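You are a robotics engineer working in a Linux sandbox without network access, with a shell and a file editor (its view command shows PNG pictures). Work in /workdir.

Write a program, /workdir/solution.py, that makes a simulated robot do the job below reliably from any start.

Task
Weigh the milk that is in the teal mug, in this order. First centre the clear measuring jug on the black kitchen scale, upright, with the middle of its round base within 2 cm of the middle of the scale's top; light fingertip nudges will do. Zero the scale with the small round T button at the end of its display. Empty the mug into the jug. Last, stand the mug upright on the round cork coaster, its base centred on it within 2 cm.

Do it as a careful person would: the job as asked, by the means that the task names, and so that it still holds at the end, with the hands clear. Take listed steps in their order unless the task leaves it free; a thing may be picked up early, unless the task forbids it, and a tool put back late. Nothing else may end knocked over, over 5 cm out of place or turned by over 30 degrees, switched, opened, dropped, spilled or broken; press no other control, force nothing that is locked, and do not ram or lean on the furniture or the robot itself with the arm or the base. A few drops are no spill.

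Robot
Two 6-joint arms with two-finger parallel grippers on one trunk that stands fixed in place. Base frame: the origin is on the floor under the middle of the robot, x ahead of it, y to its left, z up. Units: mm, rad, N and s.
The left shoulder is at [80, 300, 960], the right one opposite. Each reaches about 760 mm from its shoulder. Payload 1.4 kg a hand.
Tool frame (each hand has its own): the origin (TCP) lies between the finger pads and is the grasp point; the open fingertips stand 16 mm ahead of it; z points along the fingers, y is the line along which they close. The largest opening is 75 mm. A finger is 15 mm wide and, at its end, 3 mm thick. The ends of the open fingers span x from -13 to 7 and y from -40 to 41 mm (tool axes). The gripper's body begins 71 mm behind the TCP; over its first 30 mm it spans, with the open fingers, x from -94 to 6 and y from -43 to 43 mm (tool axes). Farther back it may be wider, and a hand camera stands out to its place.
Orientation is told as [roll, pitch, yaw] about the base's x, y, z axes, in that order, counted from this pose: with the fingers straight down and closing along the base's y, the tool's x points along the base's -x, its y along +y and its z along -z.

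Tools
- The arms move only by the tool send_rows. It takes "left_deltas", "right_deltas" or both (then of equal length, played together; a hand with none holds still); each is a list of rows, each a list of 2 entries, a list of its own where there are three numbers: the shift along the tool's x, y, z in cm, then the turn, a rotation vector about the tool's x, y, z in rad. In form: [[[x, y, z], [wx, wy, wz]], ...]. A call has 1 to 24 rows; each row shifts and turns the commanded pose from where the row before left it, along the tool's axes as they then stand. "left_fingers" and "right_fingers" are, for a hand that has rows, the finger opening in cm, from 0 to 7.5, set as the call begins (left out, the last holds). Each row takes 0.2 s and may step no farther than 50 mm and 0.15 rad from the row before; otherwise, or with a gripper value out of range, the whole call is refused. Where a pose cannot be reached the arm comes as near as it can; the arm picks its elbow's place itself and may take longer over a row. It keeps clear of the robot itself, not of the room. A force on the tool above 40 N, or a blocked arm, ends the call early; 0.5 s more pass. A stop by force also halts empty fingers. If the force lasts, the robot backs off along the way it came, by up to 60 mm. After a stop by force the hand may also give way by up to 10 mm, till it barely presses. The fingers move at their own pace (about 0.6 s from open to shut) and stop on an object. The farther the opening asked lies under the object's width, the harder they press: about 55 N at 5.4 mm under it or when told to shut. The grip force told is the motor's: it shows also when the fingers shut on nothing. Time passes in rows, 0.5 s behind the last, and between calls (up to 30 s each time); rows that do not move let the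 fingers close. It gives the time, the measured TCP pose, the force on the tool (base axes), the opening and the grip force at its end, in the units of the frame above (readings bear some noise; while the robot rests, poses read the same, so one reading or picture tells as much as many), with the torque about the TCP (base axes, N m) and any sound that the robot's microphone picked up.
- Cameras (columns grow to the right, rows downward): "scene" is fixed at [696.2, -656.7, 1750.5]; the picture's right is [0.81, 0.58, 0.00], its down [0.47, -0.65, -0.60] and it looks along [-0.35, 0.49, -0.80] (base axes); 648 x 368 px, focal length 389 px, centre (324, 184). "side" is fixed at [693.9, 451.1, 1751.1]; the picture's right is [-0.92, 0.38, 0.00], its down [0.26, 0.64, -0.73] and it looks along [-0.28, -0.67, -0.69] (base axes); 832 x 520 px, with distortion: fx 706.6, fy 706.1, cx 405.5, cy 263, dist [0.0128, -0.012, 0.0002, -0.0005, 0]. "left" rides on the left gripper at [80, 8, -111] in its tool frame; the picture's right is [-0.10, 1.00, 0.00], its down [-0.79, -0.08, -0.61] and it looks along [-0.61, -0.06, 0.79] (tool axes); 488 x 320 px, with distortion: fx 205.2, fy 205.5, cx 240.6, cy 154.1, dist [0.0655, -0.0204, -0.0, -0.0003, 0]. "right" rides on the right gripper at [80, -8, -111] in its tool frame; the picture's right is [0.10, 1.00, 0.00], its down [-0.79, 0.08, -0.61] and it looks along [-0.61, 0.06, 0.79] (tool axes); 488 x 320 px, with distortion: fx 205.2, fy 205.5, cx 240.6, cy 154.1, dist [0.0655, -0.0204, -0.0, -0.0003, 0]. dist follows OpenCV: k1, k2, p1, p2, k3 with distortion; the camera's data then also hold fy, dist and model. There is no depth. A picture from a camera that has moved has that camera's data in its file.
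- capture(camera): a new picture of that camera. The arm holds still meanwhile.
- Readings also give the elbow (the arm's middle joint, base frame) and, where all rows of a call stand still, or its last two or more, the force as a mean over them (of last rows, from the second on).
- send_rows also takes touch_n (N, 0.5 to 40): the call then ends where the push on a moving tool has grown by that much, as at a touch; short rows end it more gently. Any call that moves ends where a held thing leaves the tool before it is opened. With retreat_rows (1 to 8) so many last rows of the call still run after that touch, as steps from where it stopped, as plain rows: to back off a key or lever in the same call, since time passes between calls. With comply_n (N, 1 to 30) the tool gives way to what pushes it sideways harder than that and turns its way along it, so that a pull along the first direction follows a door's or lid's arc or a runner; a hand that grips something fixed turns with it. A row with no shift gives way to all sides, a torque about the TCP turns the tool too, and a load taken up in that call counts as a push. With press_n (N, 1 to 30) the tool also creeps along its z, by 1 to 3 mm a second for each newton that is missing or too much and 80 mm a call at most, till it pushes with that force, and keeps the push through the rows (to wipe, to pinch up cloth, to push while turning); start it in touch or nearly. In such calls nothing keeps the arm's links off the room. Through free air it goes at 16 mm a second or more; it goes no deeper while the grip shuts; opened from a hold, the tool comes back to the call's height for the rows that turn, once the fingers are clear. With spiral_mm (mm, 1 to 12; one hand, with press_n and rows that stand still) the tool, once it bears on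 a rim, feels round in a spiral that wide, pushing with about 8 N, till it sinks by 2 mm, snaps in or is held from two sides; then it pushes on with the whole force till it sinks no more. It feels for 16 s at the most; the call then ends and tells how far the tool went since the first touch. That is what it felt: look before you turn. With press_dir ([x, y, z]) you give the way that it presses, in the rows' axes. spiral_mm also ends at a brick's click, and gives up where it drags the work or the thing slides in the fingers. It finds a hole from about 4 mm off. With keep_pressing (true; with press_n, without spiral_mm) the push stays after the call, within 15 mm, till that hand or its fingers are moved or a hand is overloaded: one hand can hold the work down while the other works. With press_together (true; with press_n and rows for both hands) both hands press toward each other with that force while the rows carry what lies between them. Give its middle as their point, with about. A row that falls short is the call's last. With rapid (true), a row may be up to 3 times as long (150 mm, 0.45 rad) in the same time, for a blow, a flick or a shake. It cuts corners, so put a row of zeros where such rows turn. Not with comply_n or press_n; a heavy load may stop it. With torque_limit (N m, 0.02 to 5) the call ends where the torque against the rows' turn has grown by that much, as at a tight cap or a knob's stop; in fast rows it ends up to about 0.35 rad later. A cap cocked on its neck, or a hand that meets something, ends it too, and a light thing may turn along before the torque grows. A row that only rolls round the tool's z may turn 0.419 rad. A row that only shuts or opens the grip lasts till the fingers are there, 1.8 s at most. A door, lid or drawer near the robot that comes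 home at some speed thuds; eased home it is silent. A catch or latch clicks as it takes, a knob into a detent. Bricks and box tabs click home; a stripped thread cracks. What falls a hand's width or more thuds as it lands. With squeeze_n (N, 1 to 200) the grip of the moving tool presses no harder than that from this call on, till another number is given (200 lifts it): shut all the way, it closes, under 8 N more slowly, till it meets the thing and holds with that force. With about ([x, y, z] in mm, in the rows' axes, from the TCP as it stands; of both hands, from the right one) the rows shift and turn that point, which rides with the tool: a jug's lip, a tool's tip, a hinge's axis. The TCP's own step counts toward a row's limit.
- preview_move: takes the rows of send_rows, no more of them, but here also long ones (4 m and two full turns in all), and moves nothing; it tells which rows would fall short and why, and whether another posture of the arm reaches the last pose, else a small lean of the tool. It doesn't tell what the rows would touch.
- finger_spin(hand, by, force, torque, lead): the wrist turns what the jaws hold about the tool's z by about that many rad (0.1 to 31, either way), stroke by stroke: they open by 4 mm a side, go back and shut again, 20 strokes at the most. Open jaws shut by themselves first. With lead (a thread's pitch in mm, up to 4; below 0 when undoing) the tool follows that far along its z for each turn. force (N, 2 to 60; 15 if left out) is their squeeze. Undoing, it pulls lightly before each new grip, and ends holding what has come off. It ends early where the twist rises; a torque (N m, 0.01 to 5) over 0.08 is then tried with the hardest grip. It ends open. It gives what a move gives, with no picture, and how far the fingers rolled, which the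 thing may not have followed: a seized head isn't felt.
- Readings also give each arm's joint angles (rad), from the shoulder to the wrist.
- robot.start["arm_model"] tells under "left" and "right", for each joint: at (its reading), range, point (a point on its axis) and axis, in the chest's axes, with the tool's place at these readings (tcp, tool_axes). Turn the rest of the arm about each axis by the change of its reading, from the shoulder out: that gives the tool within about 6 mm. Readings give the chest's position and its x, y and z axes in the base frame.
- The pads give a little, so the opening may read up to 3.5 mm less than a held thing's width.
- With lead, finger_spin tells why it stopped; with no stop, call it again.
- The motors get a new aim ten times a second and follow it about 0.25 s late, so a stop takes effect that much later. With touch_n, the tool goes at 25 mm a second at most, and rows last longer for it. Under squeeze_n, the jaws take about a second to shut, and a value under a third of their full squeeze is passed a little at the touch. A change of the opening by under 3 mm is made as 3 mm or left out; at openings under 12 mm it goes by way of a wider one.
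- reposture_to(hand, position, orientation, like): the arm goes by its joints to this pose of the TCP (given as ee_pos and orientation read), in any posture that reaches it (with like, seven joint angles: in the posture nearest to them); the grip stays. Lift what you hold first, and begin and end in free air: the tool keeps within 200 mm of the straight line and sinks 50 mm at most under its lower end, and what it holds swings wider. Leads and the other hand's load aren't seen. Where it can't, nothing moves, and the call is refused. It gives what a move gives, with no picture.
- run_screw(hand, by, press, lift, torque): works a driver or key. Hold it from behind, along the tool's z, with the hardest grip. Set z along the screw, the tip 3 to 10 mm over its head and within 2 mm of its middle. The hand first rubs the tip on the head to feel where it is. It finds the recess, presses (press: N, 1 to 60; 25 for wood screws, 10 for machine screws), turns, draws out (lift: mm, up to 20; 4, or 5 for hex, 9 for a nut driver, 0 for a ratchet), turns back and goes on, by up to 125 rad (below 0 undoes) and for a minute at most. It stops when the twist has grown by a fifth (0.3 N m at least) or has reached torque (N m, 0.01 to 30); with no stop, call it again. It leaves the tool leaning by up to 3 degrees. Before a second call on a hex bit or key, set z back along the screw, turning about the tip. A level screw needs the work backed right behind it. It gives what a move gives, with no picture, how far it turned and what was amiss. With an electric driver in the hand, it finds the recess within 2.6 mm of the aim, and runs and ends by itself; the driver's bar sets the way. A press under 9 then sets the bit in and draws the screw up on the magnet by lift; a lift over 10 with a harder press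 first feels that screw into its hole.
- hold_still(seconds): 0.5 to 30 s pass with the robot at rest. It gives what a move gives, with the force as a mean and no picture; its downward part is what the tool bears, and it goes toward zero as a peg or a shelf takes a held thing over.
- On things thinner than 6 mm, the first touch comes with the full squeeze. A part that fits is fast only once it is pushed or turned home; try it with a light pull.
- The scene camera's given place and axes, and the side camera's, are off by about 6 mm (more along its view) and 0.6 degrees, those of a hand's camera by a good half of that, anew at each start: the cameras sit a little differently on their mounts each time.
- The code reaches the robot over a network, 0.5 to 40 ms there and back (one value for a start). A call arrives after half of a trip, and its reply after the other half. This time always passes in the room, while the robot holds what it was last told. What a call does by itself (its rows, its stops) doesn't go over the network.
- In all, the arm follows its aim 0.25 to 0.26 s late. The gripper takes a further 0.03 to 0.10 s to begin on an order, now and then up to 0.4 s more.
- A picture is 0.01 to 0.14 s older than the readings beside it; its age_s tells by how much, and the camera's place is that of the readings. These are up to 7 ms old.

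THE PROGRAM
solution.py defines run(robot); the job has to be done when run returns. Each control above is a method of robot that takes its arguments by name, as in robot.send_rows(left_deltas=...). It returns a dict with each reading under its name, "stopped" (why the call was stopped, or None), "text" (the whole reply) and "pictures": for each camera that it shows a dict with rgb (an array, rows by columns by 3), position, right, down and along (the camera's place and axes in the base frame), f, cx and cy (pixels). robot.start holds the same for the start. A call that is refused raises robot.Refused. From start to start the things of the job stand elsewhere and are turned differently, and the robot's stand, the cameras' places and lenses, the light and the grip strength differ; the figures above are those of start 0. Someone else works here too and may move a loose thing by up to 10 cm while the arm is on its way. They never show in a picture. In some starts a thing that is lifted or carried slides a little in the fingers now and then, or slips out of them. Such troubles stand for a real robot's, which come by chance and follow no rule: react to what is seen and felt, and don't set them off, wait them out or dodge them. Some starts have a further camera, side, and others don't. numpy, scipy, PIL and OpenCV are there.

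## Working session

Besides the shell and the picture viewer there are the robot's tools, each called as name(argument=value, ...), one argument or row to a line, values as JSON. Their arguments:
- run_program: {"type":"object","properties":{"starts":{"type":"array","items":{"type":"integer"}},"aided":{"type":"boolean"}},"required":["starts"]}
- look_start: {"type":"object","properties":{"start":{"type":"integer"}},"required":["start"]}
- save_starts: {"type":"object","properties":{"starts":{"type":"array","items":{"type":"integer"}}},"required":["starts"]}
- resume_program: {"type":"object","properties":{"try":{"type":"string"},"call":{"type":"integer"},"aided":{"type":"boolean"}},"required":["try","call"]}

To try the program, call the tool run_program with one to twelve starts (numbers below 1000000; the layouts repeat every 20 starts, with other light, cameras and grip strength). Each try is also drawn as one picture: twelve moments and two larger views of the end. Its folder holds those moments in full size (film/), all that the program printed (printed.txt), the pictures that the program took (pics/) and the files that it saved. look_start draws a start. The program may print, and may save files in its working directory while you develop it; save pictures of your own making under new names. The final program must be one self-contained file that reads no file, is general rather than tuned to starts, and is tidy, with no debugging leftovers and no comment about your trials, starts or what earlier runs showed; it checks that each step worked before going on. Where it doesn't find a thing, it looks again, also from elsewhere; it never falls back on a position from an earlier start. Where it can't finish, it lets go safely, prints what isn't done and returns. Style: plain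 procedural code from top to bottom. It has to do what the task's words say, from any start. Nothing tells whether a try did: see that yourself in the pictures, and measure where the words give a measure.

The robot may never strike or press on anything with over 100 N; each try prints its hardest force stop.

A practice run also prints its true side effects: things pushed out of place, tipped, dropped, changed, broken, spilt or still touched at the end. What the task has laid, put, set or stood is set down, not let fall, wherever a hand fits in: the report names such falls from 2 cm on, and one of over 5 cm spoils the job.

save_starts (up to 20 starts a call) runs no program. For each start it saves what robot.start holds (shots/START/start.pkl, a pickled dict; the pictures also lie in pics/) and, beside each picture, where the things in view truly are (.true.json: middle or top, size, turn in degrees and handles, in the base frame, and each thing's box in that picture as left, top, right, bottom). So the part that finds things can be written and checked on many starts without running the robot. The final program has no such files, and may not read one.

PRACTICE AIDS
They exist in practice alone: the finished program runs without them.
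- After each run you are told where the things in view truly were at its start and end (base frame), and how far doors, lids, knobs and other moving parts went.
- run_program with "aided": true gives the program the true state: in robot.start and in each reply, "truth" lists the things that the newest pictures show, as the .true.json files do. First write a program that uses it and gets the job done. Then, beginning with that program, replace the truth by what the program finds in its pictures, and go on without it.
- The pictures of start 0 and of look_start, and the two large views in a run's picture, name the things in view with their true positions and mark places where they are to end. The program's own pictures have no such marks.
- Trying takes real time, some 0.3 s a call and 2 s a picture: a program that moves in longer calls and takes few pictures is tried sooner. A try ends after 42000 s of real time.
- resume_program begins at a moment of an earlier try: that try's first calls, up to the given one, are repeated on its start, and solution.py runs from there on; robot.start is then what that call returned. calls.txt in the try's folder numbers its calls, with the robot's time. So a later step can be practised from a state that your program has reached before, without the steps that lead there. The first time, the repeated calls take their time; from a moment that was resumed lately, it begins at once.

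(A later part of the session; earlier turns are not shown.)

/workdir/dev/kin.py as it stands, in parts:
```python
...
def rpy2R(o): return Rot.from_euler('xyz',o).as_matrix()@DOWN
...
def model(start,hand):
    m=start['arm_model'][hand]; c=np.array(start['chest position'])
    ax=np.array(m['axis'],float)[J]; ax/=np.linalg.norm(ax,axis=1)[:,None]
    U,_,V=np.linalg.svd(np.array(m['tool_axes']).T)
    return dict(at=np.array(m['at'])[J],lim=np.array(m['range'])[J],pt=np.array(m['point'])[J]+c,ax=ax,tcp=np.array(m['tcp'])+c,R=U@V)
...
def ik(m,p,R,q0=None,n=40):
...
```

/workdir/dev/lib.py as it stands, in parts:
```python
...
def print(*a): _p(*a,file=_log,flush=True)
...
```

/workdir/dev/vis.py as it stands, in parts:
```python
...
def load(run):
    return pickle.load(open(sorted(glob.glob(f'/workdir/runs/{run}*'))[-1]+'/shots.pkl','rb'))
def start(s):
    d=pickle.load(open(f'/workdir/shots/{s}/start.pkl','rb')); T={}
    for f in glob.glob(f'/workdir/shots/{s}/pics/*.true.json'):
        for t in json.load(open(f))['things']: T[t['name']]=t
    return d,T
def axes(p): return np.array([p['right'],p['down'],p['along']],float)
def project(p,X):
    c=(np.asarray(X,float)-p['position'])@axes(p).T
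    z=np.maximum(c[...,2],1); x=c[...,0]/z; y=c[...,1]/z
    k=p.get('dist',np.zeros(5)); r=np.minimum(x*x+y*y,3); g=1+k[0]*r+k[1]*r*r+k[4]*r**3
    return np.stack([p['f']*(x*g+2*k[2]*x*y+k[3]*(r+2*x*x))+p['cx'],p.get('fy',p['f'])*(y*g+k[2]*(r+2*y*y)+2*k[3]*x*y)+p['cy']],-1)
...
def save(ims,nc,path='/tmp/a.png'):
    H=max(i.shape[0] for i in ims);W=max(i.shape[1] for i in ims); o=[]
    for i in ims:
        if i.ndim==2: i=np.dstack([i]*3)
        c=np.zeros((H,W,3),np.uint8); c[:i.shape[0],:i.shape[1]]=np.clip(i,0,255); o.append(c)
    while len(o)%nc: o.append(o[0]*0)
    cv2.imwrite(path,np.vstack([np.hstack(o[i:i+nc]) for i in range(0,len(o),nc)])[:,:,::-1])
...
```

View /tmp/a.png

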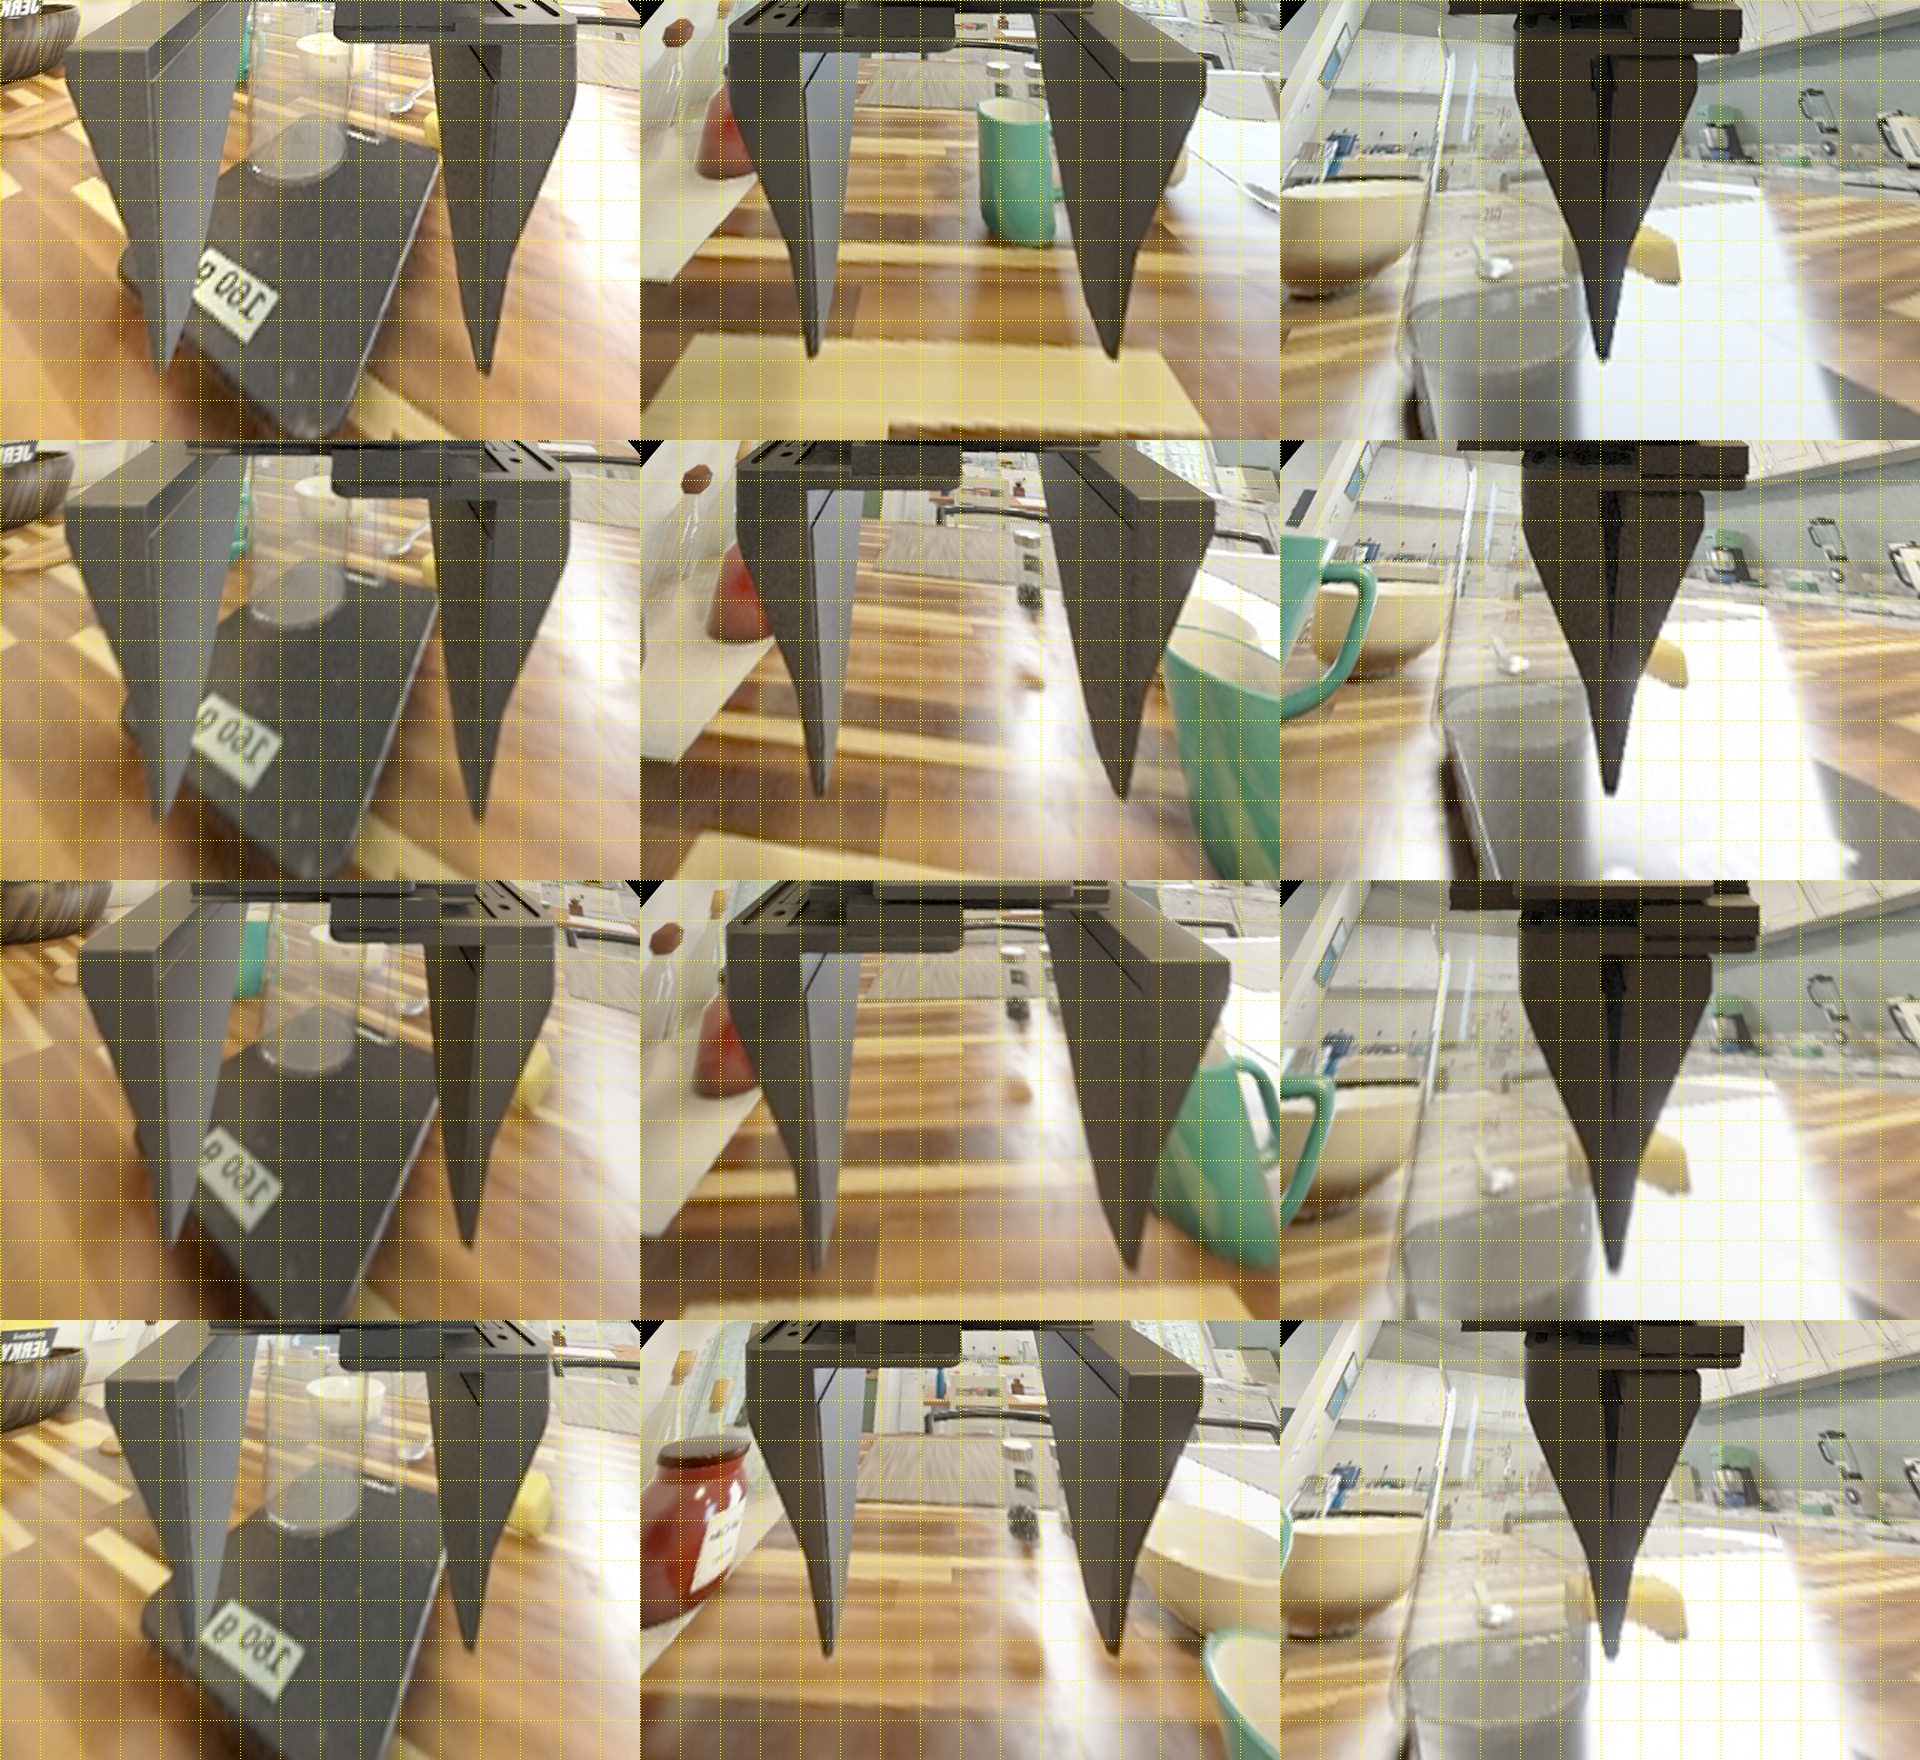

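```bash
mkdir -p /workdir/dev/parts; cd /workdir/dev; cat > parts/a_geo.py <<'E'
import cv2
import numpy as np
from scipy.spatial.transform import Rotation

# Sizes in mm. Each thing's own frame has its origin on the surface that it stands on.
COUNTER = 920.0
SCALE_HALF, SCALE_TOP, SCALE_CORNER = (110.0, 85.0), 18.0, 17.0
DISPLAY, DISPLAY_HALF = (-88.0, 0.0), (12.5, 30.5)
BUTTON, BUTTON_R = np.array([-86.0, -55.0, 21.0]), 8.5
JUG_BASE_R, JUG_RIM_R, JUG_H, JUG_BAR = 48.0, 60.0, 145.0, 98.0
MUG_R, MUG_H = 39.0, 95.0
MUG_HANDLE = np.array([[41, 83], [55, 83], [67, 79], [73, 68], [73, 45], [69, 34], [60, 28], [41, 22]], float)
COASTER_R, COASTER_H = 48.0, 7.0
TIP = np.array([4.0, 0.0, 16.0])  # the fingertips in the tool frame
FINGERS_DOWN = np.diag([-1.0, 1.0, -1.0])
UP = np.array([0.0, 0.0, 1.0])

state = {}


class Failed(Exception):
    """A step that cannot be done."""


# ---------------------------------------------------------------- geometry

def rotation(vector):
    return Rotation.from_rotvec(np.asarray(vector, float)).as_matrix()


def rotation_vector(matrix):
    return Rotation.from_matrix(matrix).as_rotvec()


def about_z(degrees):
    return rotation(UP * np.radians(degrees))


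def level(degrees):
    """The level unit vector(s) at this azimuth."""
    a = np.radians(degrees)
    return np.stack([np.cos(a), np.sin(a), 0 * a], -1)


def azimuth(vector):
    return np.degrees(np.arctan2(vector[..., 1], vector[..., 0]))


def wrap(degrees):
    return (degrees + 180) % 360 - 180


def aim(az, pitch, roll=0):
    """Tool axes for fingers that point along az, pitch degrees below level."""
    return about_z(az) @ rotation([0, np.radians(pitch - 90), 0]) @ FINGERS_DOWN @ about_z(roll)


def segments(corners, step, closed=False):
    """Cuts a polyline into short pieces, as an array of pairs of ends."""
    corners = np.asarray(corners, float)
    if closed:
        corners = np.vstack([corners, corners[:1]])
    pieces = []
    for a, b in zip(corners, corners[1:]):
        points = np.linspace(a, b, max(1, round(np.linalg.norm(b - a) / step)) + 1)
        pieces.append(np.stack([points[:-1], points[1:]], 1))
    return np.vstack(pieces)


def arc(centre, radius, count, first=0, last=360):
    points = np.asarray(centre, float) + radius * level(np.linspace(first, last, count + 1))
    return np.stack([points[:-1], points[1:]], 1)

E
cat > parts/b_cam.py <<'E'

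# ---------------------------------------------------------------- pictures

def project(view, points):
    local = (points - view["position"]) @ view["axes"].T
    depth = np.maximum(local[..., 2], 1.0)
    x, y = local[..., 0] / depth, local[..., 1] / depth
    k1, k2, p1, p2, k3 = view["dist"]
    r = np.minimum(x * x + y * y, 3.0)
    gain = 1 + r * (k1 + r * (k2 + r * k3))
    u = x * gain + 2 * p1 * x * y + p2 * (r + 2 * x * x)
    v = y * gain + 2 * p2 * x * y + p1 * (r + 2 * y * y)
    return np.stack([u, v], -1) * view["focal"] + view["centre"]


def sample(image, pixels):
    """The image's values at these pixels; zero outside it."""
    flat = np.clip(pixels, -9, 9999).astype(np.float32).reshape(pixels.shape[0], -1, 2)
    return cv2.remap(image, flat, None, cv2.INTER_LINEAR).reshape(pixels.shape[:-1] + image.shape[2:])


def make_view(picture):
    """A picture with its lens model and the colour measures that the finders use."""
    rgb = cv2.GaussianBlur(np.asarray(picture["rgb"], np.float32), (0, 0), 0.7)
    red, green, blue = rgb.transpose(2, 0, 1)
    return {
        "position": np.array(picture["position"], float),
        "axes": np.array([picture["right"], picture["down"], picture["along"]], float),
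        "focal": np.array([picture["f"], picture.get("fy", picture["f"])], float),
        "centre": np.array([picture["cx"], picture["cy"]], float),
        "dist": np.array(picture.get("dist", np.zeros(5)), float),
        "colour": np.log(rgb + 20),
        "light": np.log(rgb.mean(2) + 20),
        "warm": np.log(np.maximum(2 * red - blue, 0) + 30),
        "wood": (red - blue) / (red + blue + 20),
        "teal": (green - red) / (green + red + 16),
        "free": np.ones(red.shape, np.float32),
    }


def edge_profiles(view, image, pieces, polarity, offsets):
    """How strongly the image steps across each piece, at these offsets (px) along its normal.

    Polarity 1 asks for higher values on the right of a piece, -1 on its left, 0 for either.
    """
    ends = project(view, pieces)
    middle, along = ends.mean(1), ends[:, 1] - ends[:, 0]
    normal = along[:, ::-1] * [-1, 1] / (np.linalg.norm(along, axis=1, keepdims=True) + 1e-6)
    across = middle[:, None] + offsets[:, None] * normal[:, None]
    spots = across[:, :, None] + np.array([-0.33, 0, 0.33])[:, None] * along[:, None, None]
    reach = normal[:, None, None]
    step = (sample(image, spots + reach) - sample(image, spots - reach)).mean(2)
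    if step.ndim == 3:
        step = np.sqrt((step ** 2).mean(2))
    polarity = np.broadcast_to(polarity, len(pieces))[:, None]
    step = np.where(polarity == 0, np.abs(step), np.maximum(step * polarity, 0))
    clear = np.minimum(sample(view["free"], across + normal[:, None]), sample(view["free"], across - normal[:, None]))
    return step * (clear > 0.9), clear > 0.9, middle, normal


def fit_edges(view, image, outline, guess, spread, polarity, contrast, reaches=(8, 4, 2), prior=None):
    """Refines the parameters of outline(parameters) until it lies on the image's edges.

    Returns them, and for each piece whether it is in sight and whether it found an edge.
    """
    x, spread = np.array(guess, float), np.array(spread, float)
    prior = x.copy() if prior is None else np.array(prior, float)
    for reach in reaches:
        offsets = np.arange(-2 * reach, 2 * reach + 0.1, 0.5)
        step, clear, middle, normal = edge_profiles(view, image, outline(x), polarity, offsets)
        peaks = (step >= np.roll(step, 1, 1)) & (step >= np.roll(step, -1, 1))
        strength = peaks * step ** 2 / (step ** 2 + contrast ** 2)
        nudged = [project(view, outline(x + 0.01 * d)).mean(1) for d in np.diag(spread)]
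        slope = np.stack([((m - middle) * normal).sum(1) / 0.01 for m in nudged], 1)
        move = np.zeros(len(x))
        for width in np.geomspace(reach, max(0.8, reach / 4), 8):
            weight = strength * np.exp(-0.5 * ((offsets - (slope @ move)[:, None]) / width) ** 2)
            total = weight.sum(1)
            trust = total / (total + 0.25) / max(1.0, width)
            target = weight @ offsets / (total + 1e-9)
            move = np.linalg.solve((slope.T * trust) @ slope + np.eye(len(x)),
                                   slope.T @ (trust * target) + (prior - x) / spread)
        x = x + move * spread
    return x, clear[:, len(offsets) // 2], total > 0.3


def finger_outline(gap):
    """Both fingers' silhouettes in the tool frame, as the hand's camera sees them."""
    pieces = []
    for side in (1, -1):
        edge = np.array(FINGER) + [0, gap / 2, 0]
        pieces.append(segments((edge * [1, side, 1])[::side], 3.5))
    return np.vstack(pieces)


FINGER = [[-40, 0.5, -24], [-13, 0, 0], [2, 0, 15.5], [4, 2, 16], [6, 7, -16], [6, 21, -55]]


def hide_gripper(view, gap):
    """Marks the pixels that the hand itself covers; the view is in the tool frame."""
    solids = [[[x, y, z] for x in (-94, 12) for y in (-62, 62) for z in (-100, -66)]]
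    for side in (1, -1):
        finger = np.array(FINGER[2:] + [[-94, 0, -71], [7, 23, -68], [7, 0, -68]]) + [0, gap / 2, 0]
        solids.append(finger * [1, side, 1])
    for solid in solids:
        edges = np.vstack([np.linspace(a, b, 6) for a in np.array(solid, float) for b in np.array(solid, float)])
        hull = cv2.convexHull(np.clip(project(view, edges), -2000, 2000).astype(np.int32))
        cv2.fillConvexPoly(view["free"], hull, 0)
    view["free"] = cv2.erode(view["free"], np.ones((5, 5)))


def reframe(view, origin, axes):
    """The same view, told in the frame that has this origin and these axes."""
    return dict(view, position=(view["position"] - origin) @ axes, axes=view["axes"] @ axes)


def mount_error(view, gap, guess):
    """Where the camera truly sits, from where it sees the fingers; the view is in the tool frame."""
    fingers = finger_outline(gap)
    shift, seen, found = fit_edges(view, view["warm"], lambda x: fingers - x, guess, [4, 4, 4], 1, 0.25,
                                   (8, 4, 2), prior=np.zeros(3))
    return shift, found.mean()

E
cat > per.py <<'E'
import glob
for _f in sorted(glob.glob('/workdir/dev/parts/[a-c]_*.py')): exec(compile(open(_f).read(),_f,'exec'))
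import pickle
from vis import save, start, rpy2R
np.set_printoptions(precision=1,suppress=True,linewidth=190)
def shots(run): return pickle.load(open(f'/workdir/runs/{run}/shots.pkl','rb'))
def draw(im,view,pieces,col=(0,255,0),k=1,ok=None):
    e=project(view,pieces)
    for i,(a,b) in enumerate(e):
        m=((a+b)/2+.5)*k-.5
        if abs(m).max()<5000: cv2.circle(im,tuple(int(v*8) for v in m),8,col if ok is None or ok[i] else (255,0,255),-1,cv2.LINE_AA,3)
def big(p,k=2,g=0.75): return cv2.resize((255*(p['rgb']/255.)**g).astype(np.uint8),None,fx=k,fy=k,interpolation=cv2.INTER_CUBIC)
def toolpose(p):
    h=p['cam']; return np.array(p['read'][h+'_ee_pos'],float),rpy2R(p['read'][h+'_orientation']),p['read'][h+'_finger_gap']
E
cat > t10.py <<'E'
from per import *
ims=[]
for s in (0,1,2,3,5,6,7,8,10,11,15,19):
    sh=shots(f'006_start{s}'); d,T=start(s); out=[]
    for p in sh:
        if p['tag'] not in('L1','R2','R6','R4'): continue
        P,R,g=toolpose(p); v=reframe(make_view(p),P,R)
        x,q=mount_error(v,g,np.zeros(3)); out.append(f'{p["tag"]} {x} {q:.2f}')
        if s in(0,8,19) and p['tag'] in('L1','R6'):
            im=big(p); v['position']=v['position']+x; hide_gripper(v,g); draw(im,v,finger_outline(g),k=2)
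            m=cv2.resize(v['free'],None,fx=2,fy=2); im[(m>0.1)&(m<0.9)]=(255,0,0); ims.append(im[::-1,::-1][:440,80:880])
    print(s,*out)
save(ims,2)
E
python t10.py
```

```text
0 L1 [12.  -1.5 -4.7] 0.11 R2 [ 6.2 -1.3  1.5] 0.04 R6 [12.5  1.1  5.9] 0.11 R4 [12.9  0.7 -6.2] 0.14
1 L1 [ 7.6  2.3 -3.4] 0.03 R2 [ 3.6 -1.8 -3.9] 0.03 R6 [8. 1. 5.] 0.07 R4 [ 6.9 -0.2 -0.8] 0.16
2 L1 [ 7.8  4.6 -6.5] 0.07 R2 [3.8 5.  2.1] 0.05 R6 [-1.1  4.5 -3. ] 0.04 R4 [ 4.8 -4.3  4. ] 0.08
3 L1 [ 9.4  0.8 -0.3] 0.04 R2 [ 6.  -1.2 -0. ] 0.01 R6 [ 6.7 -1.   5.6] 0.05 R4 [ 6.2 -1.7  1.2] 0.12
5 L1 [ 1.9 -1.4 -0.1] 0.07 R2 [-4.7 -5.4 11.3] 0.04 R6 [ 1.6 -3.4  3.9] 0.04 R4 [-0.7 -0.6 14.7] 0.13
6 L1 [ 5.1  2.4 -8. ] 0.11 R2 [12.2  1.7  3.8] 0.08 R6 [ 3.2 -2.8  2.3] 0.07 R4 [-0.8 -1.5 11.2] 0.09
7 L1 [ 0.2 -6.9 -2.9] 0.11 R2 [5.1 0.1 1.8] 0.07 R6 [4.2 0.8 2.9] 0.18 R4 [3.8 0.5 0.7] 0.13
8 L1 [ 9.6  2.8 -3.7] 0.08 R2 [-4.3  8.3  2.2] 0.09 R6 [16.3  2.4  0. ] 0.04 R4 [ 9.5 -2.3 -1.5] 0.13
10 L1 [ 2.4 -8.  -2.5] 0.08 R2 [ 6.3 -0.8  1. ] 0.05 R6 [ 3.9 -0.4  2.9] 0.08 R4 [11.6  3.3 -1.8] 0.12
11 L1 [ 6.1  3.7 -3.2] 0.08 R2 [ 4.5 -2.2 -0.2] 0.00 R6 [-9.2 -3.5 14.9] 0.13 R4 [7.7 1.2 0.8] 0.12
15 L1 [-1.9 -5.8 -4.6] 0.09 R2 [ 5.  -4.2 -2.1] 0.00 R6 [ 7.3 -7.2 -7.5] 0.07 R4 [ 8.  -1.5 -1.8] 0.12
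19 L1 [-2.2  6.9  5.6] 0.07 R2 [1.7 2.1 4. ] 0.03 R6 [-2.1  6.7 -3.1] 0.08 R4 [ 2.1 -5.5  3.7] 0.11
```

View /tmp/a.png

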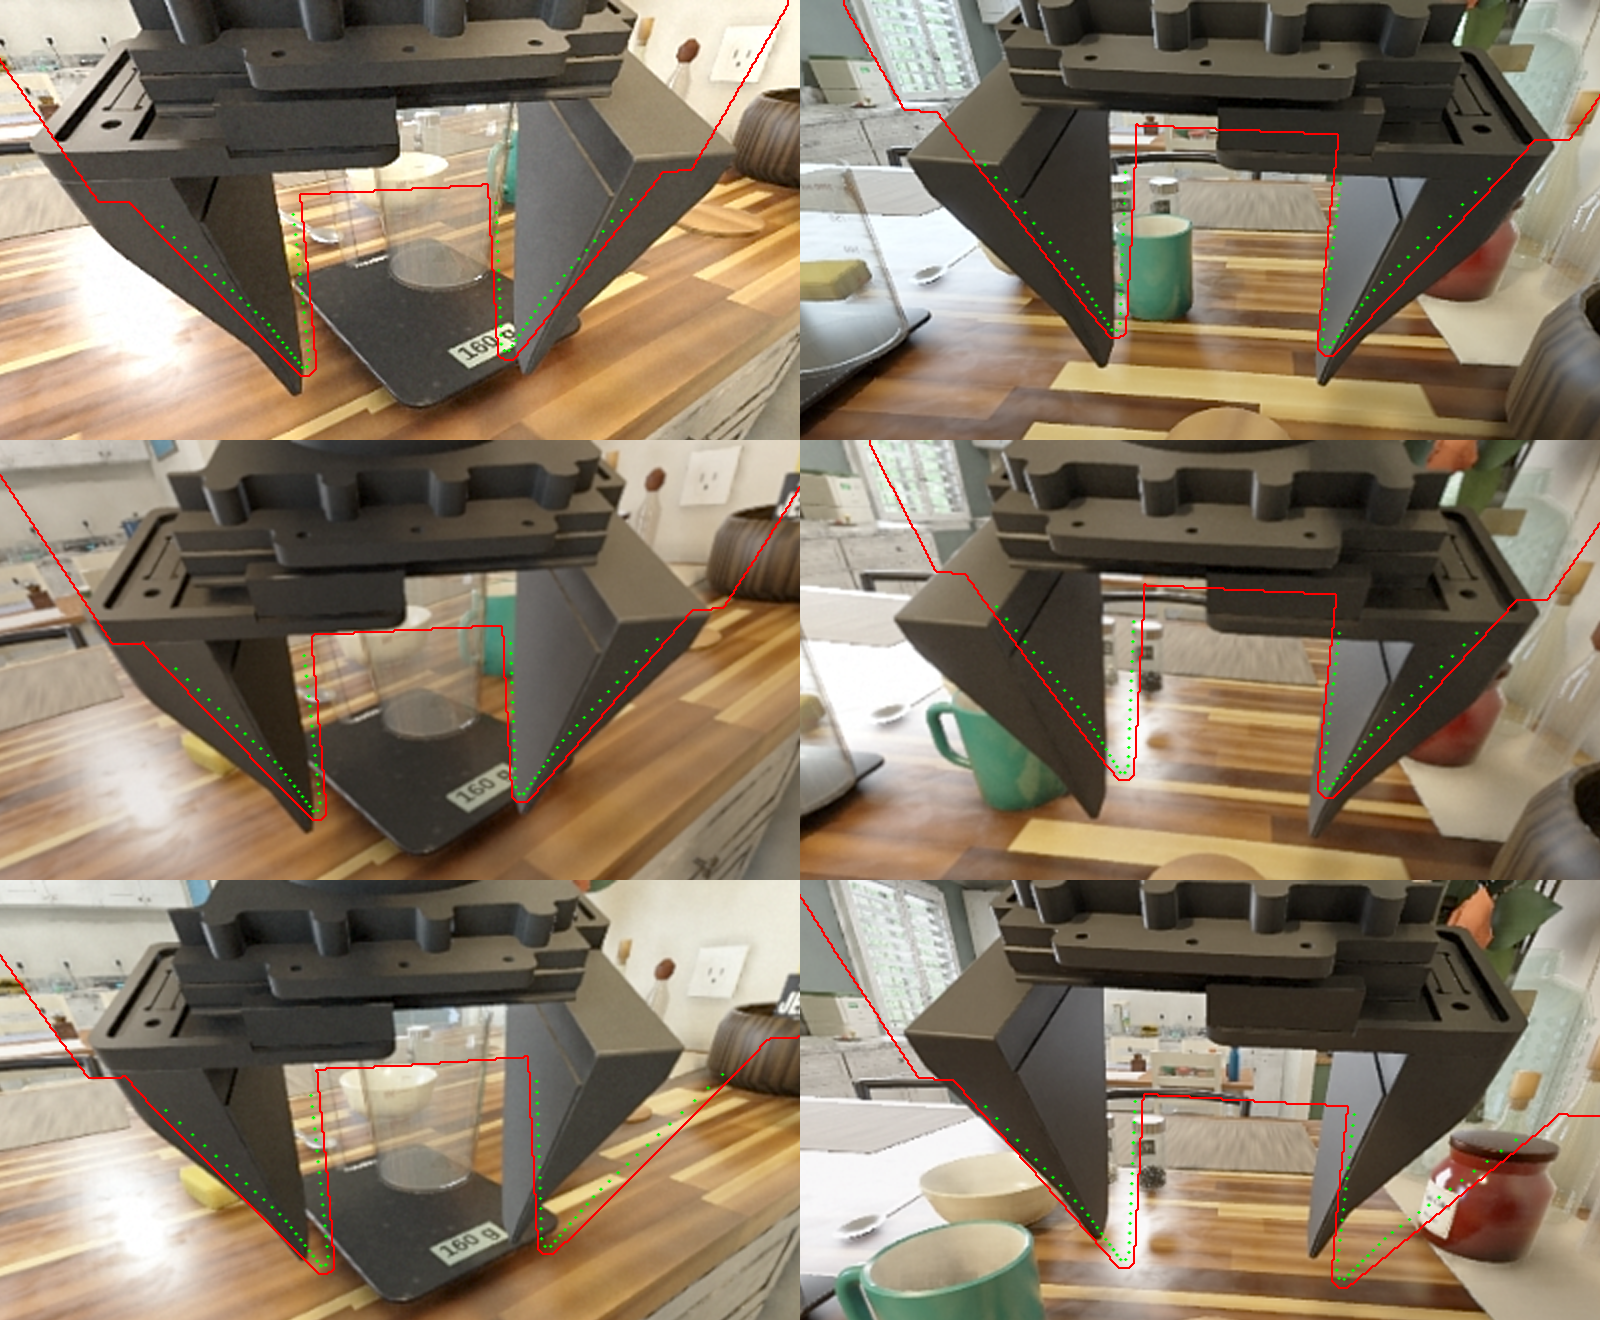

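```bash
cd /workdir/dev; python - <<'E'
s=open('parts/b_cam.py').read()
s=s.replace('''def fit_edges(''','''def edge_votes(view, image, pieces, polarity, contrast, half=1.5):
    """From 0 to 1, how well each piece lies on an edge; for many placings of an outline at once."""
    ends = project(view, pieces)
    middle, along = ends.mean(-2), ends[..., 1, :] - ends[..., 0, :]
    reach = half * along[..., ::-1] * [-1, 1] / (np.linalg.norm(along, axis=-1, keepdims=True) + 1e-6)
    step = sample(image, middle + reach) - sample(image, middle - reach)
    if image.ndim == 3:
        step = np.sqrt((step ** 2).mean(-1))
    step = np.where(np.asarray(polarity) == 0, np.abs(step), np.maximum(step * polarity, 0))
    clear = np.minimum(sample(view["free"], middle + reach), sample(view["free"], middle - reach)) > 0.9
    return clear * step / (step + contrast)


def lattice(*ranges):
    return np.stack(np.meshgrid(*ranges, indexing="ij"), -1).reshape(-1, len(ranges))


def fit_edges(''')
a=s.index('def mount_error')
s=s[:a]+'''def mount_error(view, gap):
    """Where the camera truly sits, from where it sees the fingers; the view is in the tool frame."""
    fingers = finger_outline(gap)
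    shifts = lattice(*[np.arange(-10, 10.1, 1.25)] * 3)
    votes = edge_votes(view, view["warm"], fingers - shifts[:, None, None], -1, 0.4, 2).mean(1)
    guess = shifts[np.argmax(votes - 0.0003 * (shifts ** 2).sum(1))]
    shift, _, found = fit_edges(view, view["warm"], lambda x: fingers - x, guess, [4, 4, 4], -1, 0.25, (3, 2), np.zeros(3))
    return shift, found.mean()

'''
open('parts/b_cam.py','w').write(s)
E
sed -i 's/mount_error(v,g,np.zeros(3))/mount_error(v,g)/' t10.py; time python t10.py
```

```text
0 L1 [-5.2 -1.   4.2] 0.72 R2 [-0.7 -0.9 -0.2] 0.71 R6 [-0.2 -0.8 -1.4] 0.83 R4 [-0.4 -1.  -1.4] 0.74
1 L1 [-1.7  0.9  0.3] 0.67 R2 [-6.4 -1.3  3.3] 0.62 R6 [-5.6 -1.4  1.6] 0.79 R4 [-6.2 -1.5  2.6] 0.68
2 L1 [-4.2  0.1  0.5] 0.67 R2 [-0.6 -3.   0.7] 0.66 R6 [-0.1 -2.9 -1.4] 0.79 R4 [-0.3 -3.3 -0. ] 0.64
3 L1 [ 0.4 -1.   2.8] 0.64 R2 [ 0.1 -0.6 -5. ] 0.63 R6 [ 0.3 -0.6 -6. ] 0.75 R4 [-0.3 -0.6 -4.6] 0.55
5 L1 [-6.3 -2.   3.5] 0.70 R2 [ 2.9  3.5 -0.3] 0.63 R6 [ 3.   3.3 -1.4] 0.83 R4 [ 2.6  3.9 -0.6] 0.75
6 L1 [-4.   1.6  2.6] 0.71 R2 [ 4.2  3.  -3.1] 0.75 R6 [ 3.7  2.9 -2. ] 0.71 R4 [ 3.5  2.9 -2.6] 0.74
7 L1 [1.7 2.  1.4] 0.62 R2 [-3.2  1.3 -1.2] 0.68 R6 [-1.   0.3 -8.9] 0.50 R4 [-3.1  1.  -1.9] 0.66
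8 L1 [ 0.1  0.8 -3.9] 0.70 R2 [-3.9 -2.9 -2. ] 0.63 R6 [-3.9 -3.2 -3.5] 0.58 R4 [-3.4 -2.9 -4.1] 0.62
10 L1 [-1.7  3.8 -2.8] 0.75 R2 [-3.4  0.2  1.9] 0.76 R6 [-3.   0.5  2.2] 0.62 R4 [-2.4  0.1  0.6] 0.70
11 L1 [-2.9  1.9 -0. ] 0.63 R2 [-4.5  0.   5.1] 0.62 R6 [-4.2  0.5  4.4] 0.59 R4 [-4.2  0.4  3.9] 0.61
15 L1 [ 0.6  6.2 -0.5] 0.68 R2 [-3.7 -2.7  0.1] 0.70 R6 [-3.5 -2.4 -1.2] 0.72 R4 [-3.8 -2.2 -0.7] 0.71
19 L1 [ 5.1 -1.7 -3. ] 0.74 R2 [ 3.3 -3.3 -1.6] 0.71 R6 [ 3.9 -3.5 -2.6] 0.70 R4 [ 2.8 -3.5 -0.9] 0.67
real	0m6.348s
user	0m6.057s
sys	0m0.654s
```

View /tmp/a.png

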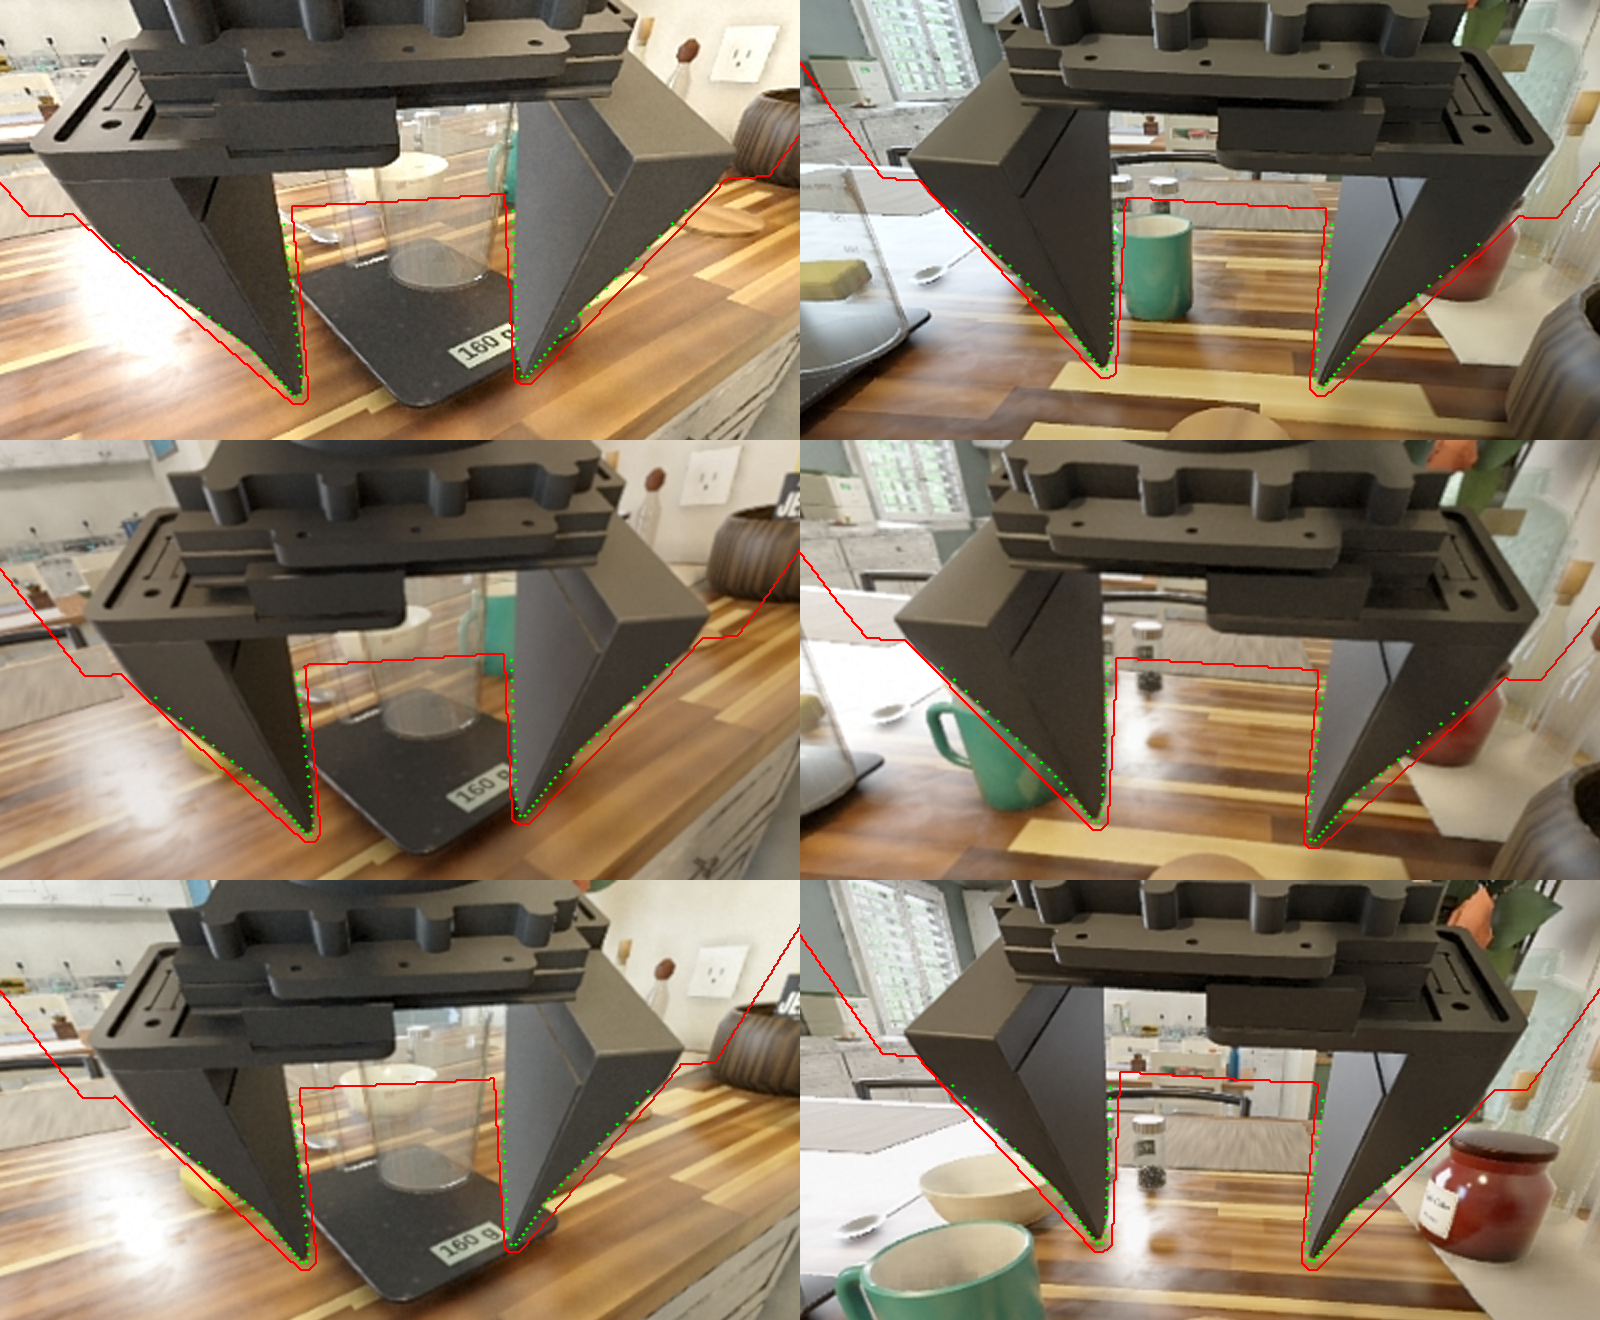

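```bash
cd /workdir/dev; cat > t11.py <<'E'
from per import *
import per
V=[]
for s in (0,1,2,3,5,6,7,8,10,11,15,19):
    for p in shots(f'006_start{s}'):
        if p['tag'] in('L1','R2','R6','R4'):
            P,R,g=toolpose(p); v=reframe(make_view(p),P,R); v={k:v[k] for k in('position','axes','focal','centre','dist','warm','free')}; V.append((v,g,p['cam']))
F=np.array([[-60, 2, -40],[-13, 0.3, 0], [2, 0, 15.5], [4, 2, 16], [6, 6.5, -15],[6,13,-35], [6, 21, -55]],float)
free=[(0,1),(1,1),(2,2),(3,1),(3,2),(4,1),(4,2),(5,1),(6,1),(2,1)]
def outl(F,g,N):
    out=[]
    for side in(1,-1):
        e=((F+[0,g/2,0])*[1,side,1])[::side]; n=N[::side]
        for a,b,k in zip(e,e[1:],n):
            q=np.linspace(a,b,k+1); out.append(np.stack([q[:-1],q[1:]],1))
    return np.vstack(out)
N=[10,6,1,9,6,6]
for it in range(5):
    per.FINGER=F.tolist(); X=[];Q=[]
    for v,g,c in V:
        x,q=mount_error(v,g); X.append(x);Q.append(q)
    X=np.array(X); m=(X[[c=='left' for _,_,c in V]].mean(0)+X[[c=='right' for _,_,c in V]].mean(0))/2
    D=[]
    for (v,g,c),x in zip(V,X):
        def o(d):
            G=F.copy()
            for (i,j),e in zip(free,d[:-3]): G[i,j]+=e
            return outl(G,g,N)-x-d[-3:]
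        d,_,_=fit_edges(v,v['warm'],o,np.zeros(len(free)+3),[1.5]*len(free)+[.2]*3,-1,.25,(3,2)); D.append(d)
    D=np.median(D,0)
    for (i,j),e in zip(free,D): F[i,j]+=e
    if it<2: F-=m*[1,0,1]*0.5
    print(it,np.mean(Q),m,X.std(0)); 
print(F.round(1).tolist()); print(X.reshape(12,-1))
E
python t11.py
```

```text
0 0.6014492753623188 [-1.4  0.1 -1.5] [3.1 2.3 3.2]
1 0.7982336956521738 [-0.8  0.2 -0.5] [3.1 2.4 2.6]
2 0.8057065217391305 [-0.4  0.2 -0. ] [3.1 2.3 2.6]
3 0.8158967391304349 [-0.4  0.1  0.1] [3.1 2.3 2.6]
4 0.8231431159420289 [-0.4  0.1  0.2] [3.1 2.3 2.6]
[[-58.9, 4.2, -39.0], [-11.9, -1.0, 1.0], [3.1, 0.4, 15.1], [5.1, 2.5, 14.4], [7.1, 6.1, -15.4], [7.1, 13.8, -34.0], [7.1, 22.1, -54.0]]
[[-4.1 -1.1  4.2  0.4 -1.  -0.2  0.7 -0.8 -0.6  0.6 -1.2 -1.1]
 [-0.3  0.7 -0.3 -5.4 -1.3  3.6 -4.9 -1.5  3.2 -5.1 -1.7  2.8]
 [-3.2 -0.1  0.7  0.7 -3.1  0.2  0.7 -2.9 -0.1  1.  -3.5 -0.3]
 [ 1.4 -1.   3.3  1.  -0.8 -4.4  1.  -0.7 -4.9  0.9 -0.8 -4.7]
 [-5.4 -2.   4.   4.   3.5 -0.1  3.9  3.3 -0.7  3.7  3.7 -0.6]
 [-3.2  1.7  3.2  4.8  3.  -1.9  4.8  3.  -2.   4.5  2.8 -2. ]
 [ 2.7  2.2  1.1 -2.2  1.2 -1.2 -2.   1.1 -1.7 -2.   0.9 -1.9]
 [ 1.1  0.7 -3.6 -2.9 -2.9 -2.  -2.9 -3.1 -2.7 -2.8 -3.  -2.3]
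 [-0.7  3.8 -2.4 -2.8  0.2  3.2 -1.9  0.4  2.4 -2.   0.3  2.8]
 [-1.7  1.7 -0.2 -3.4  0.1  5.1 -3.2  0.3  5.  -3.2  0.2  4.7]
 [ 1.5  6.2 -0.3 -2.8 -2.8  0.7 -2.7 -2.5 -0.1 -2.9 -2.4  0.1]
 [ 6.3 -1.8 -3.2  3.9 -3.3 -0.4  4.4 -3.4 -1.2  3.9 -3.7 -0.8]]
```

```bash
cd /workdir/dev; sed -i 's/^FINGER = .*/FINGER = [[-59, 4, -39], [-12, -1, 1], [3, 0.4, 15.2], [5, 2.5, 14.6], [7, 6.1, -15.4], [7, 13.8, -34], [7, 22.1, -54]]/; s/for z in (-100, -66)/for z in (-100, -69)/' parts/b_cam.py
cat > t12.py <<'E'
from per import *
from kin import model,ik
import sys
h=sys.argv[1]; gap=float(sys.argv[2])
d,T=start(0); m=model(d,h)
p=[q for q in shots('006_start0') if q['cam']==h][0]; P,R,g=toolpose(p); v=reframe(make_view(p),P,R); hide_gripper(v,gap)
v['free']=cv2.erode(v['free'],np.ones((21,21)),borderValue=0)
pts=np.vstack([segments([[-110,-85,18],[110,-85,18],[110,85,18],[-110,85,18]],30,True)[:,0],arc([38,-48,18],48,10)[:,0],[[38,50,z] for z in (45,70,100,130)],[[0,98,z] for z in (45,70,100)]])
for sc in ([500,-50],[500,-150],[650,0]):
    c=np.r_[sc,920.]; res=[]
    for az in ((-60,-45,-30,-15) if h=='left' else (0,15,30,45)):
      for el in (45,52,60,68):
        for dist in (270,320):
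          cam=c-dist*(level(az)*np.cos(np.radians(el))-UP*np.sin(np.radians(el)))
          for daz in (-30,-15,0,15,30):
            for pitch in (30,40,50,60,70):
              for roll in (-90,-60,-30,0,30,60,90):
                R=aim(az+daz,pitch,roll); P=cam-R@v['position']
                f=sample(v['free'],project(v,(pts+c-P)@R)).mean()
                if f>0.93: res.append((el+100*(f-1)*2-dist/20,az,el,dist,daz,pitch,roll,round(float(f),2),P,R))
    res.sort(key=lambda r:-r[0]); n=0
    for r in res:
        q,e,mg=ik(m,r[-2],r[-1])
        if e<1 and mg>0.1 and q[2]>0.4:
            print(sc,r[1:8],r[-2]-c,round(mg,2)); n+=1
            if n>7: break
E
python t12.py left 0; echo; python t12.py right 0
```

```text
(no output)
```

```bash
cd /workdir/dev; sed -i 's/    res.sort(key=lambda r:-r\[0\]); n=0/    res.sort(key=lambda r:-r[0]); n=0; print(len(res))/; s/for el in (45,52,60,68)/for el in (35,40,45,52,60)/; s/for dist in (270,320)/for dist in (270,320,370)/; s/if f>0.93/if f>0.88/; s/for pitch in (30,40,50,60,70)/for pitch in (20,30,40,50,60,70)/' t12.py;  python t12.py left 0; echo; python t12.py right 0
```

```text
367
[500, -50] (-30, 52, 370, 30, 30, 90, 1.0) [-103.6   33.8  228.4] 0.54
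[500, -50] (-15, 45, 320, 30, 20, 90, 1.0) [-98.1   8.  180.4] 0.36
[500, -50] (-45, 52, 370, 30, 30, 90, 0.98) [-91.3  59.5 228.4] 0.9
[500, -50] (-45, 45, 370, 30, 20, 90, 1.0) [-106.    80.9  215.7] 0.79
[500, -50] (-45, 45, 370, 30, 40, 60, 1.0) [-99.9  86.4 214.6] 0.6
[500, -50] (-30, 45, 370, 30, 20, 90, 1.0) [-123.3   50.8  215.7] 0.52
[500, -50] (-30, 45, 320, 30, 20, 90, 0.98) [-92.7  33.1 180.4] 0.56
[500, -50] (-60, 45, 370, 30, 20, 90, 0.98) [-81.4 105.6 215.7] 0.58
367
[500, -150] (-45, 52, 370, 30, 30, 90, 0.98) [-91.3  59.5 228.4] 0.69
[500, -150] (-45, 45, 370, 30, 20, 90, 1.0) [-106.    80.9  215.7] 0.73
[500, -150] (-45, 45, 370, 30, 40, 60, 1.0) [-99.9  86.4 214.6] 0.32
[500, -150] (-30, 45, 370, 30, 20, 90, 1.0) [-123.3   50.8  215.7] 0.45
[500, -150] (-30, 45, 320, 30, 20, 90, 0.98) [-92.7  33.1 180.4] 0.48
[500, -150] (-60, 45, 370, 30, 20, 90, 0.98) [-81.4 105.6 215.7] 0.66
[500, -150] (-60, 40, 370, 15, 50, 30, 1.0) [-88.1 125.7 193.5] 0.39
[500, -150] (-60, 40, 370, 30, 20, 90, 1.0) [-92.3 124.5 191.9] 0.66
367
[650, 0] (-30, 52, 370, 30, 30, 90, 1.0) [-103.6   33.8  228.4] 0.7
[650, 0] (-15, 45, 320, 30, 20, 90, 1.0) [-98.1   8.  180.4] 0.56
[650, 0] (-45, 52, 370, 30, 30, 90, 0.98) [-91.3  59.5 228.4] 0.67
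[650, 0] (-45, 45, 370, 30, 20, 90, 1.0) [-106.    80.9  215.7] 0.61
[650, 0] (-45, 45, 370, 30, 40, 60, 1.0) [-99.9  86.4 214.6] 0.57
[650, 0] (-30, 45, 370, 30, 20, 90, 1.0) [-123.3   50.8  215.7] 0.8
[650, 0] (-15, 45, 370, 30, 20, 90, 1.0) [-132.2   17.1  215.7] 0.53
[650, 0] (-30, 45, 320, 30, 20, 90, 0.98) [-92.7  33.1 180.4] 0.79

286
[500, -50] (30, 52, 370, -30, 30, -90, 0.94) [-104.9  -33.7  229.3] 0.76
[500, -50] (15, 52, 370, -30, 20, -90, 0.93) [-101.    -7.8  246.2] 0.41
[500, -50] (15, 52, 370, -30, 30, -90, 0.93) [-110.1   -5.4  229.3] 0.3
[500, -50] (30, 52, 370, -30, 20, -90, 0.93) [-95.5 -33.7 246.2] 0.67
[500, -50] (45, 52, 370, -30, 30, -90, 0.92) [-92.6 -59.7 229.3] 0.77
[500, -50] (15, 60, 370, -30, 30, -90, 0.88) [-68.7   5.7 258.1] 0.14
[500, -50] (30, 40, 370, 30, 70, 90, 0.98) [-153.4 -142.6  136.1] 0.18
[500, -50] (45, 45, 370, -30, 20, -90, 0.95) [-107.4  -81.2  216.3] 0.68
286
[500, -150] (0, 52, 370, -30, 20, -90, 0.95) [-99.6  18.6 246.2] 0.28
[500, -150] (30, 52, 370, -30, 30, -90, 0.94) [-104.9  -33.7  229.3] 0.88
[500, -150] (15, 52, 370, -30, 20, -90, 0.93) [-101.    -7.8  246.2] 0.54
[500, -150] (15, 52, 370, -30, 30, -90, 0.93) [-110.1   -5.4  229.3] 0.6
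[500, -150] (30, 52, 370, -30, 20, -90, 0.93) [-95.5 -33.7 246.2] 0.77
[500, -150] (45, 52, 370, -30, 30, -90, 0.92) [-92.6 -59.7 229.3] 0.58
[500, -150] (15, 60, 370, -30, 30, -90, 0.88) [-68.7   5.7 258.1] 0.55
[500, -150] (45, 45, 370, -30, 20, -90, 0.95) [-107.4  -81.2  216.3] 0.53
286
[650, 0] (30, 52, 370, -30, 30, -90, 0.94) [-104.9  -33.7  229.3] 0.7
[650, 0] (30, 52, 370, -30, 20, -90, 0.93) [-95.5 -33.7 246.2] 0.79
[650, 0] (45, 52, 370, -30, 30, -90, 0.92) [-92.6 -59.7 229.3] 0.67
[650, 0] (45, 45, 370, -30, 20, -90, 0.95) [-107.4  -81.2  216.3] 0.61
[650, 0] (30, 45, 370, -30, 20, -90, 0.95) [-124.8  -50.6  216.3] 0.8
[650, 0] (0, 52, 370, 30, 40, 90, 0.91) [-109.6  -24.4  226.1] 0.56
[650, 0] (45, 52, 370, -30, 20, -90, 0.91) [-83.5 -57.3 246.2] 0.62
[650, 0] (15, 40, 370, 30, 70, 90, 0.96) [-185.   -98.   136.1] 0.11
```

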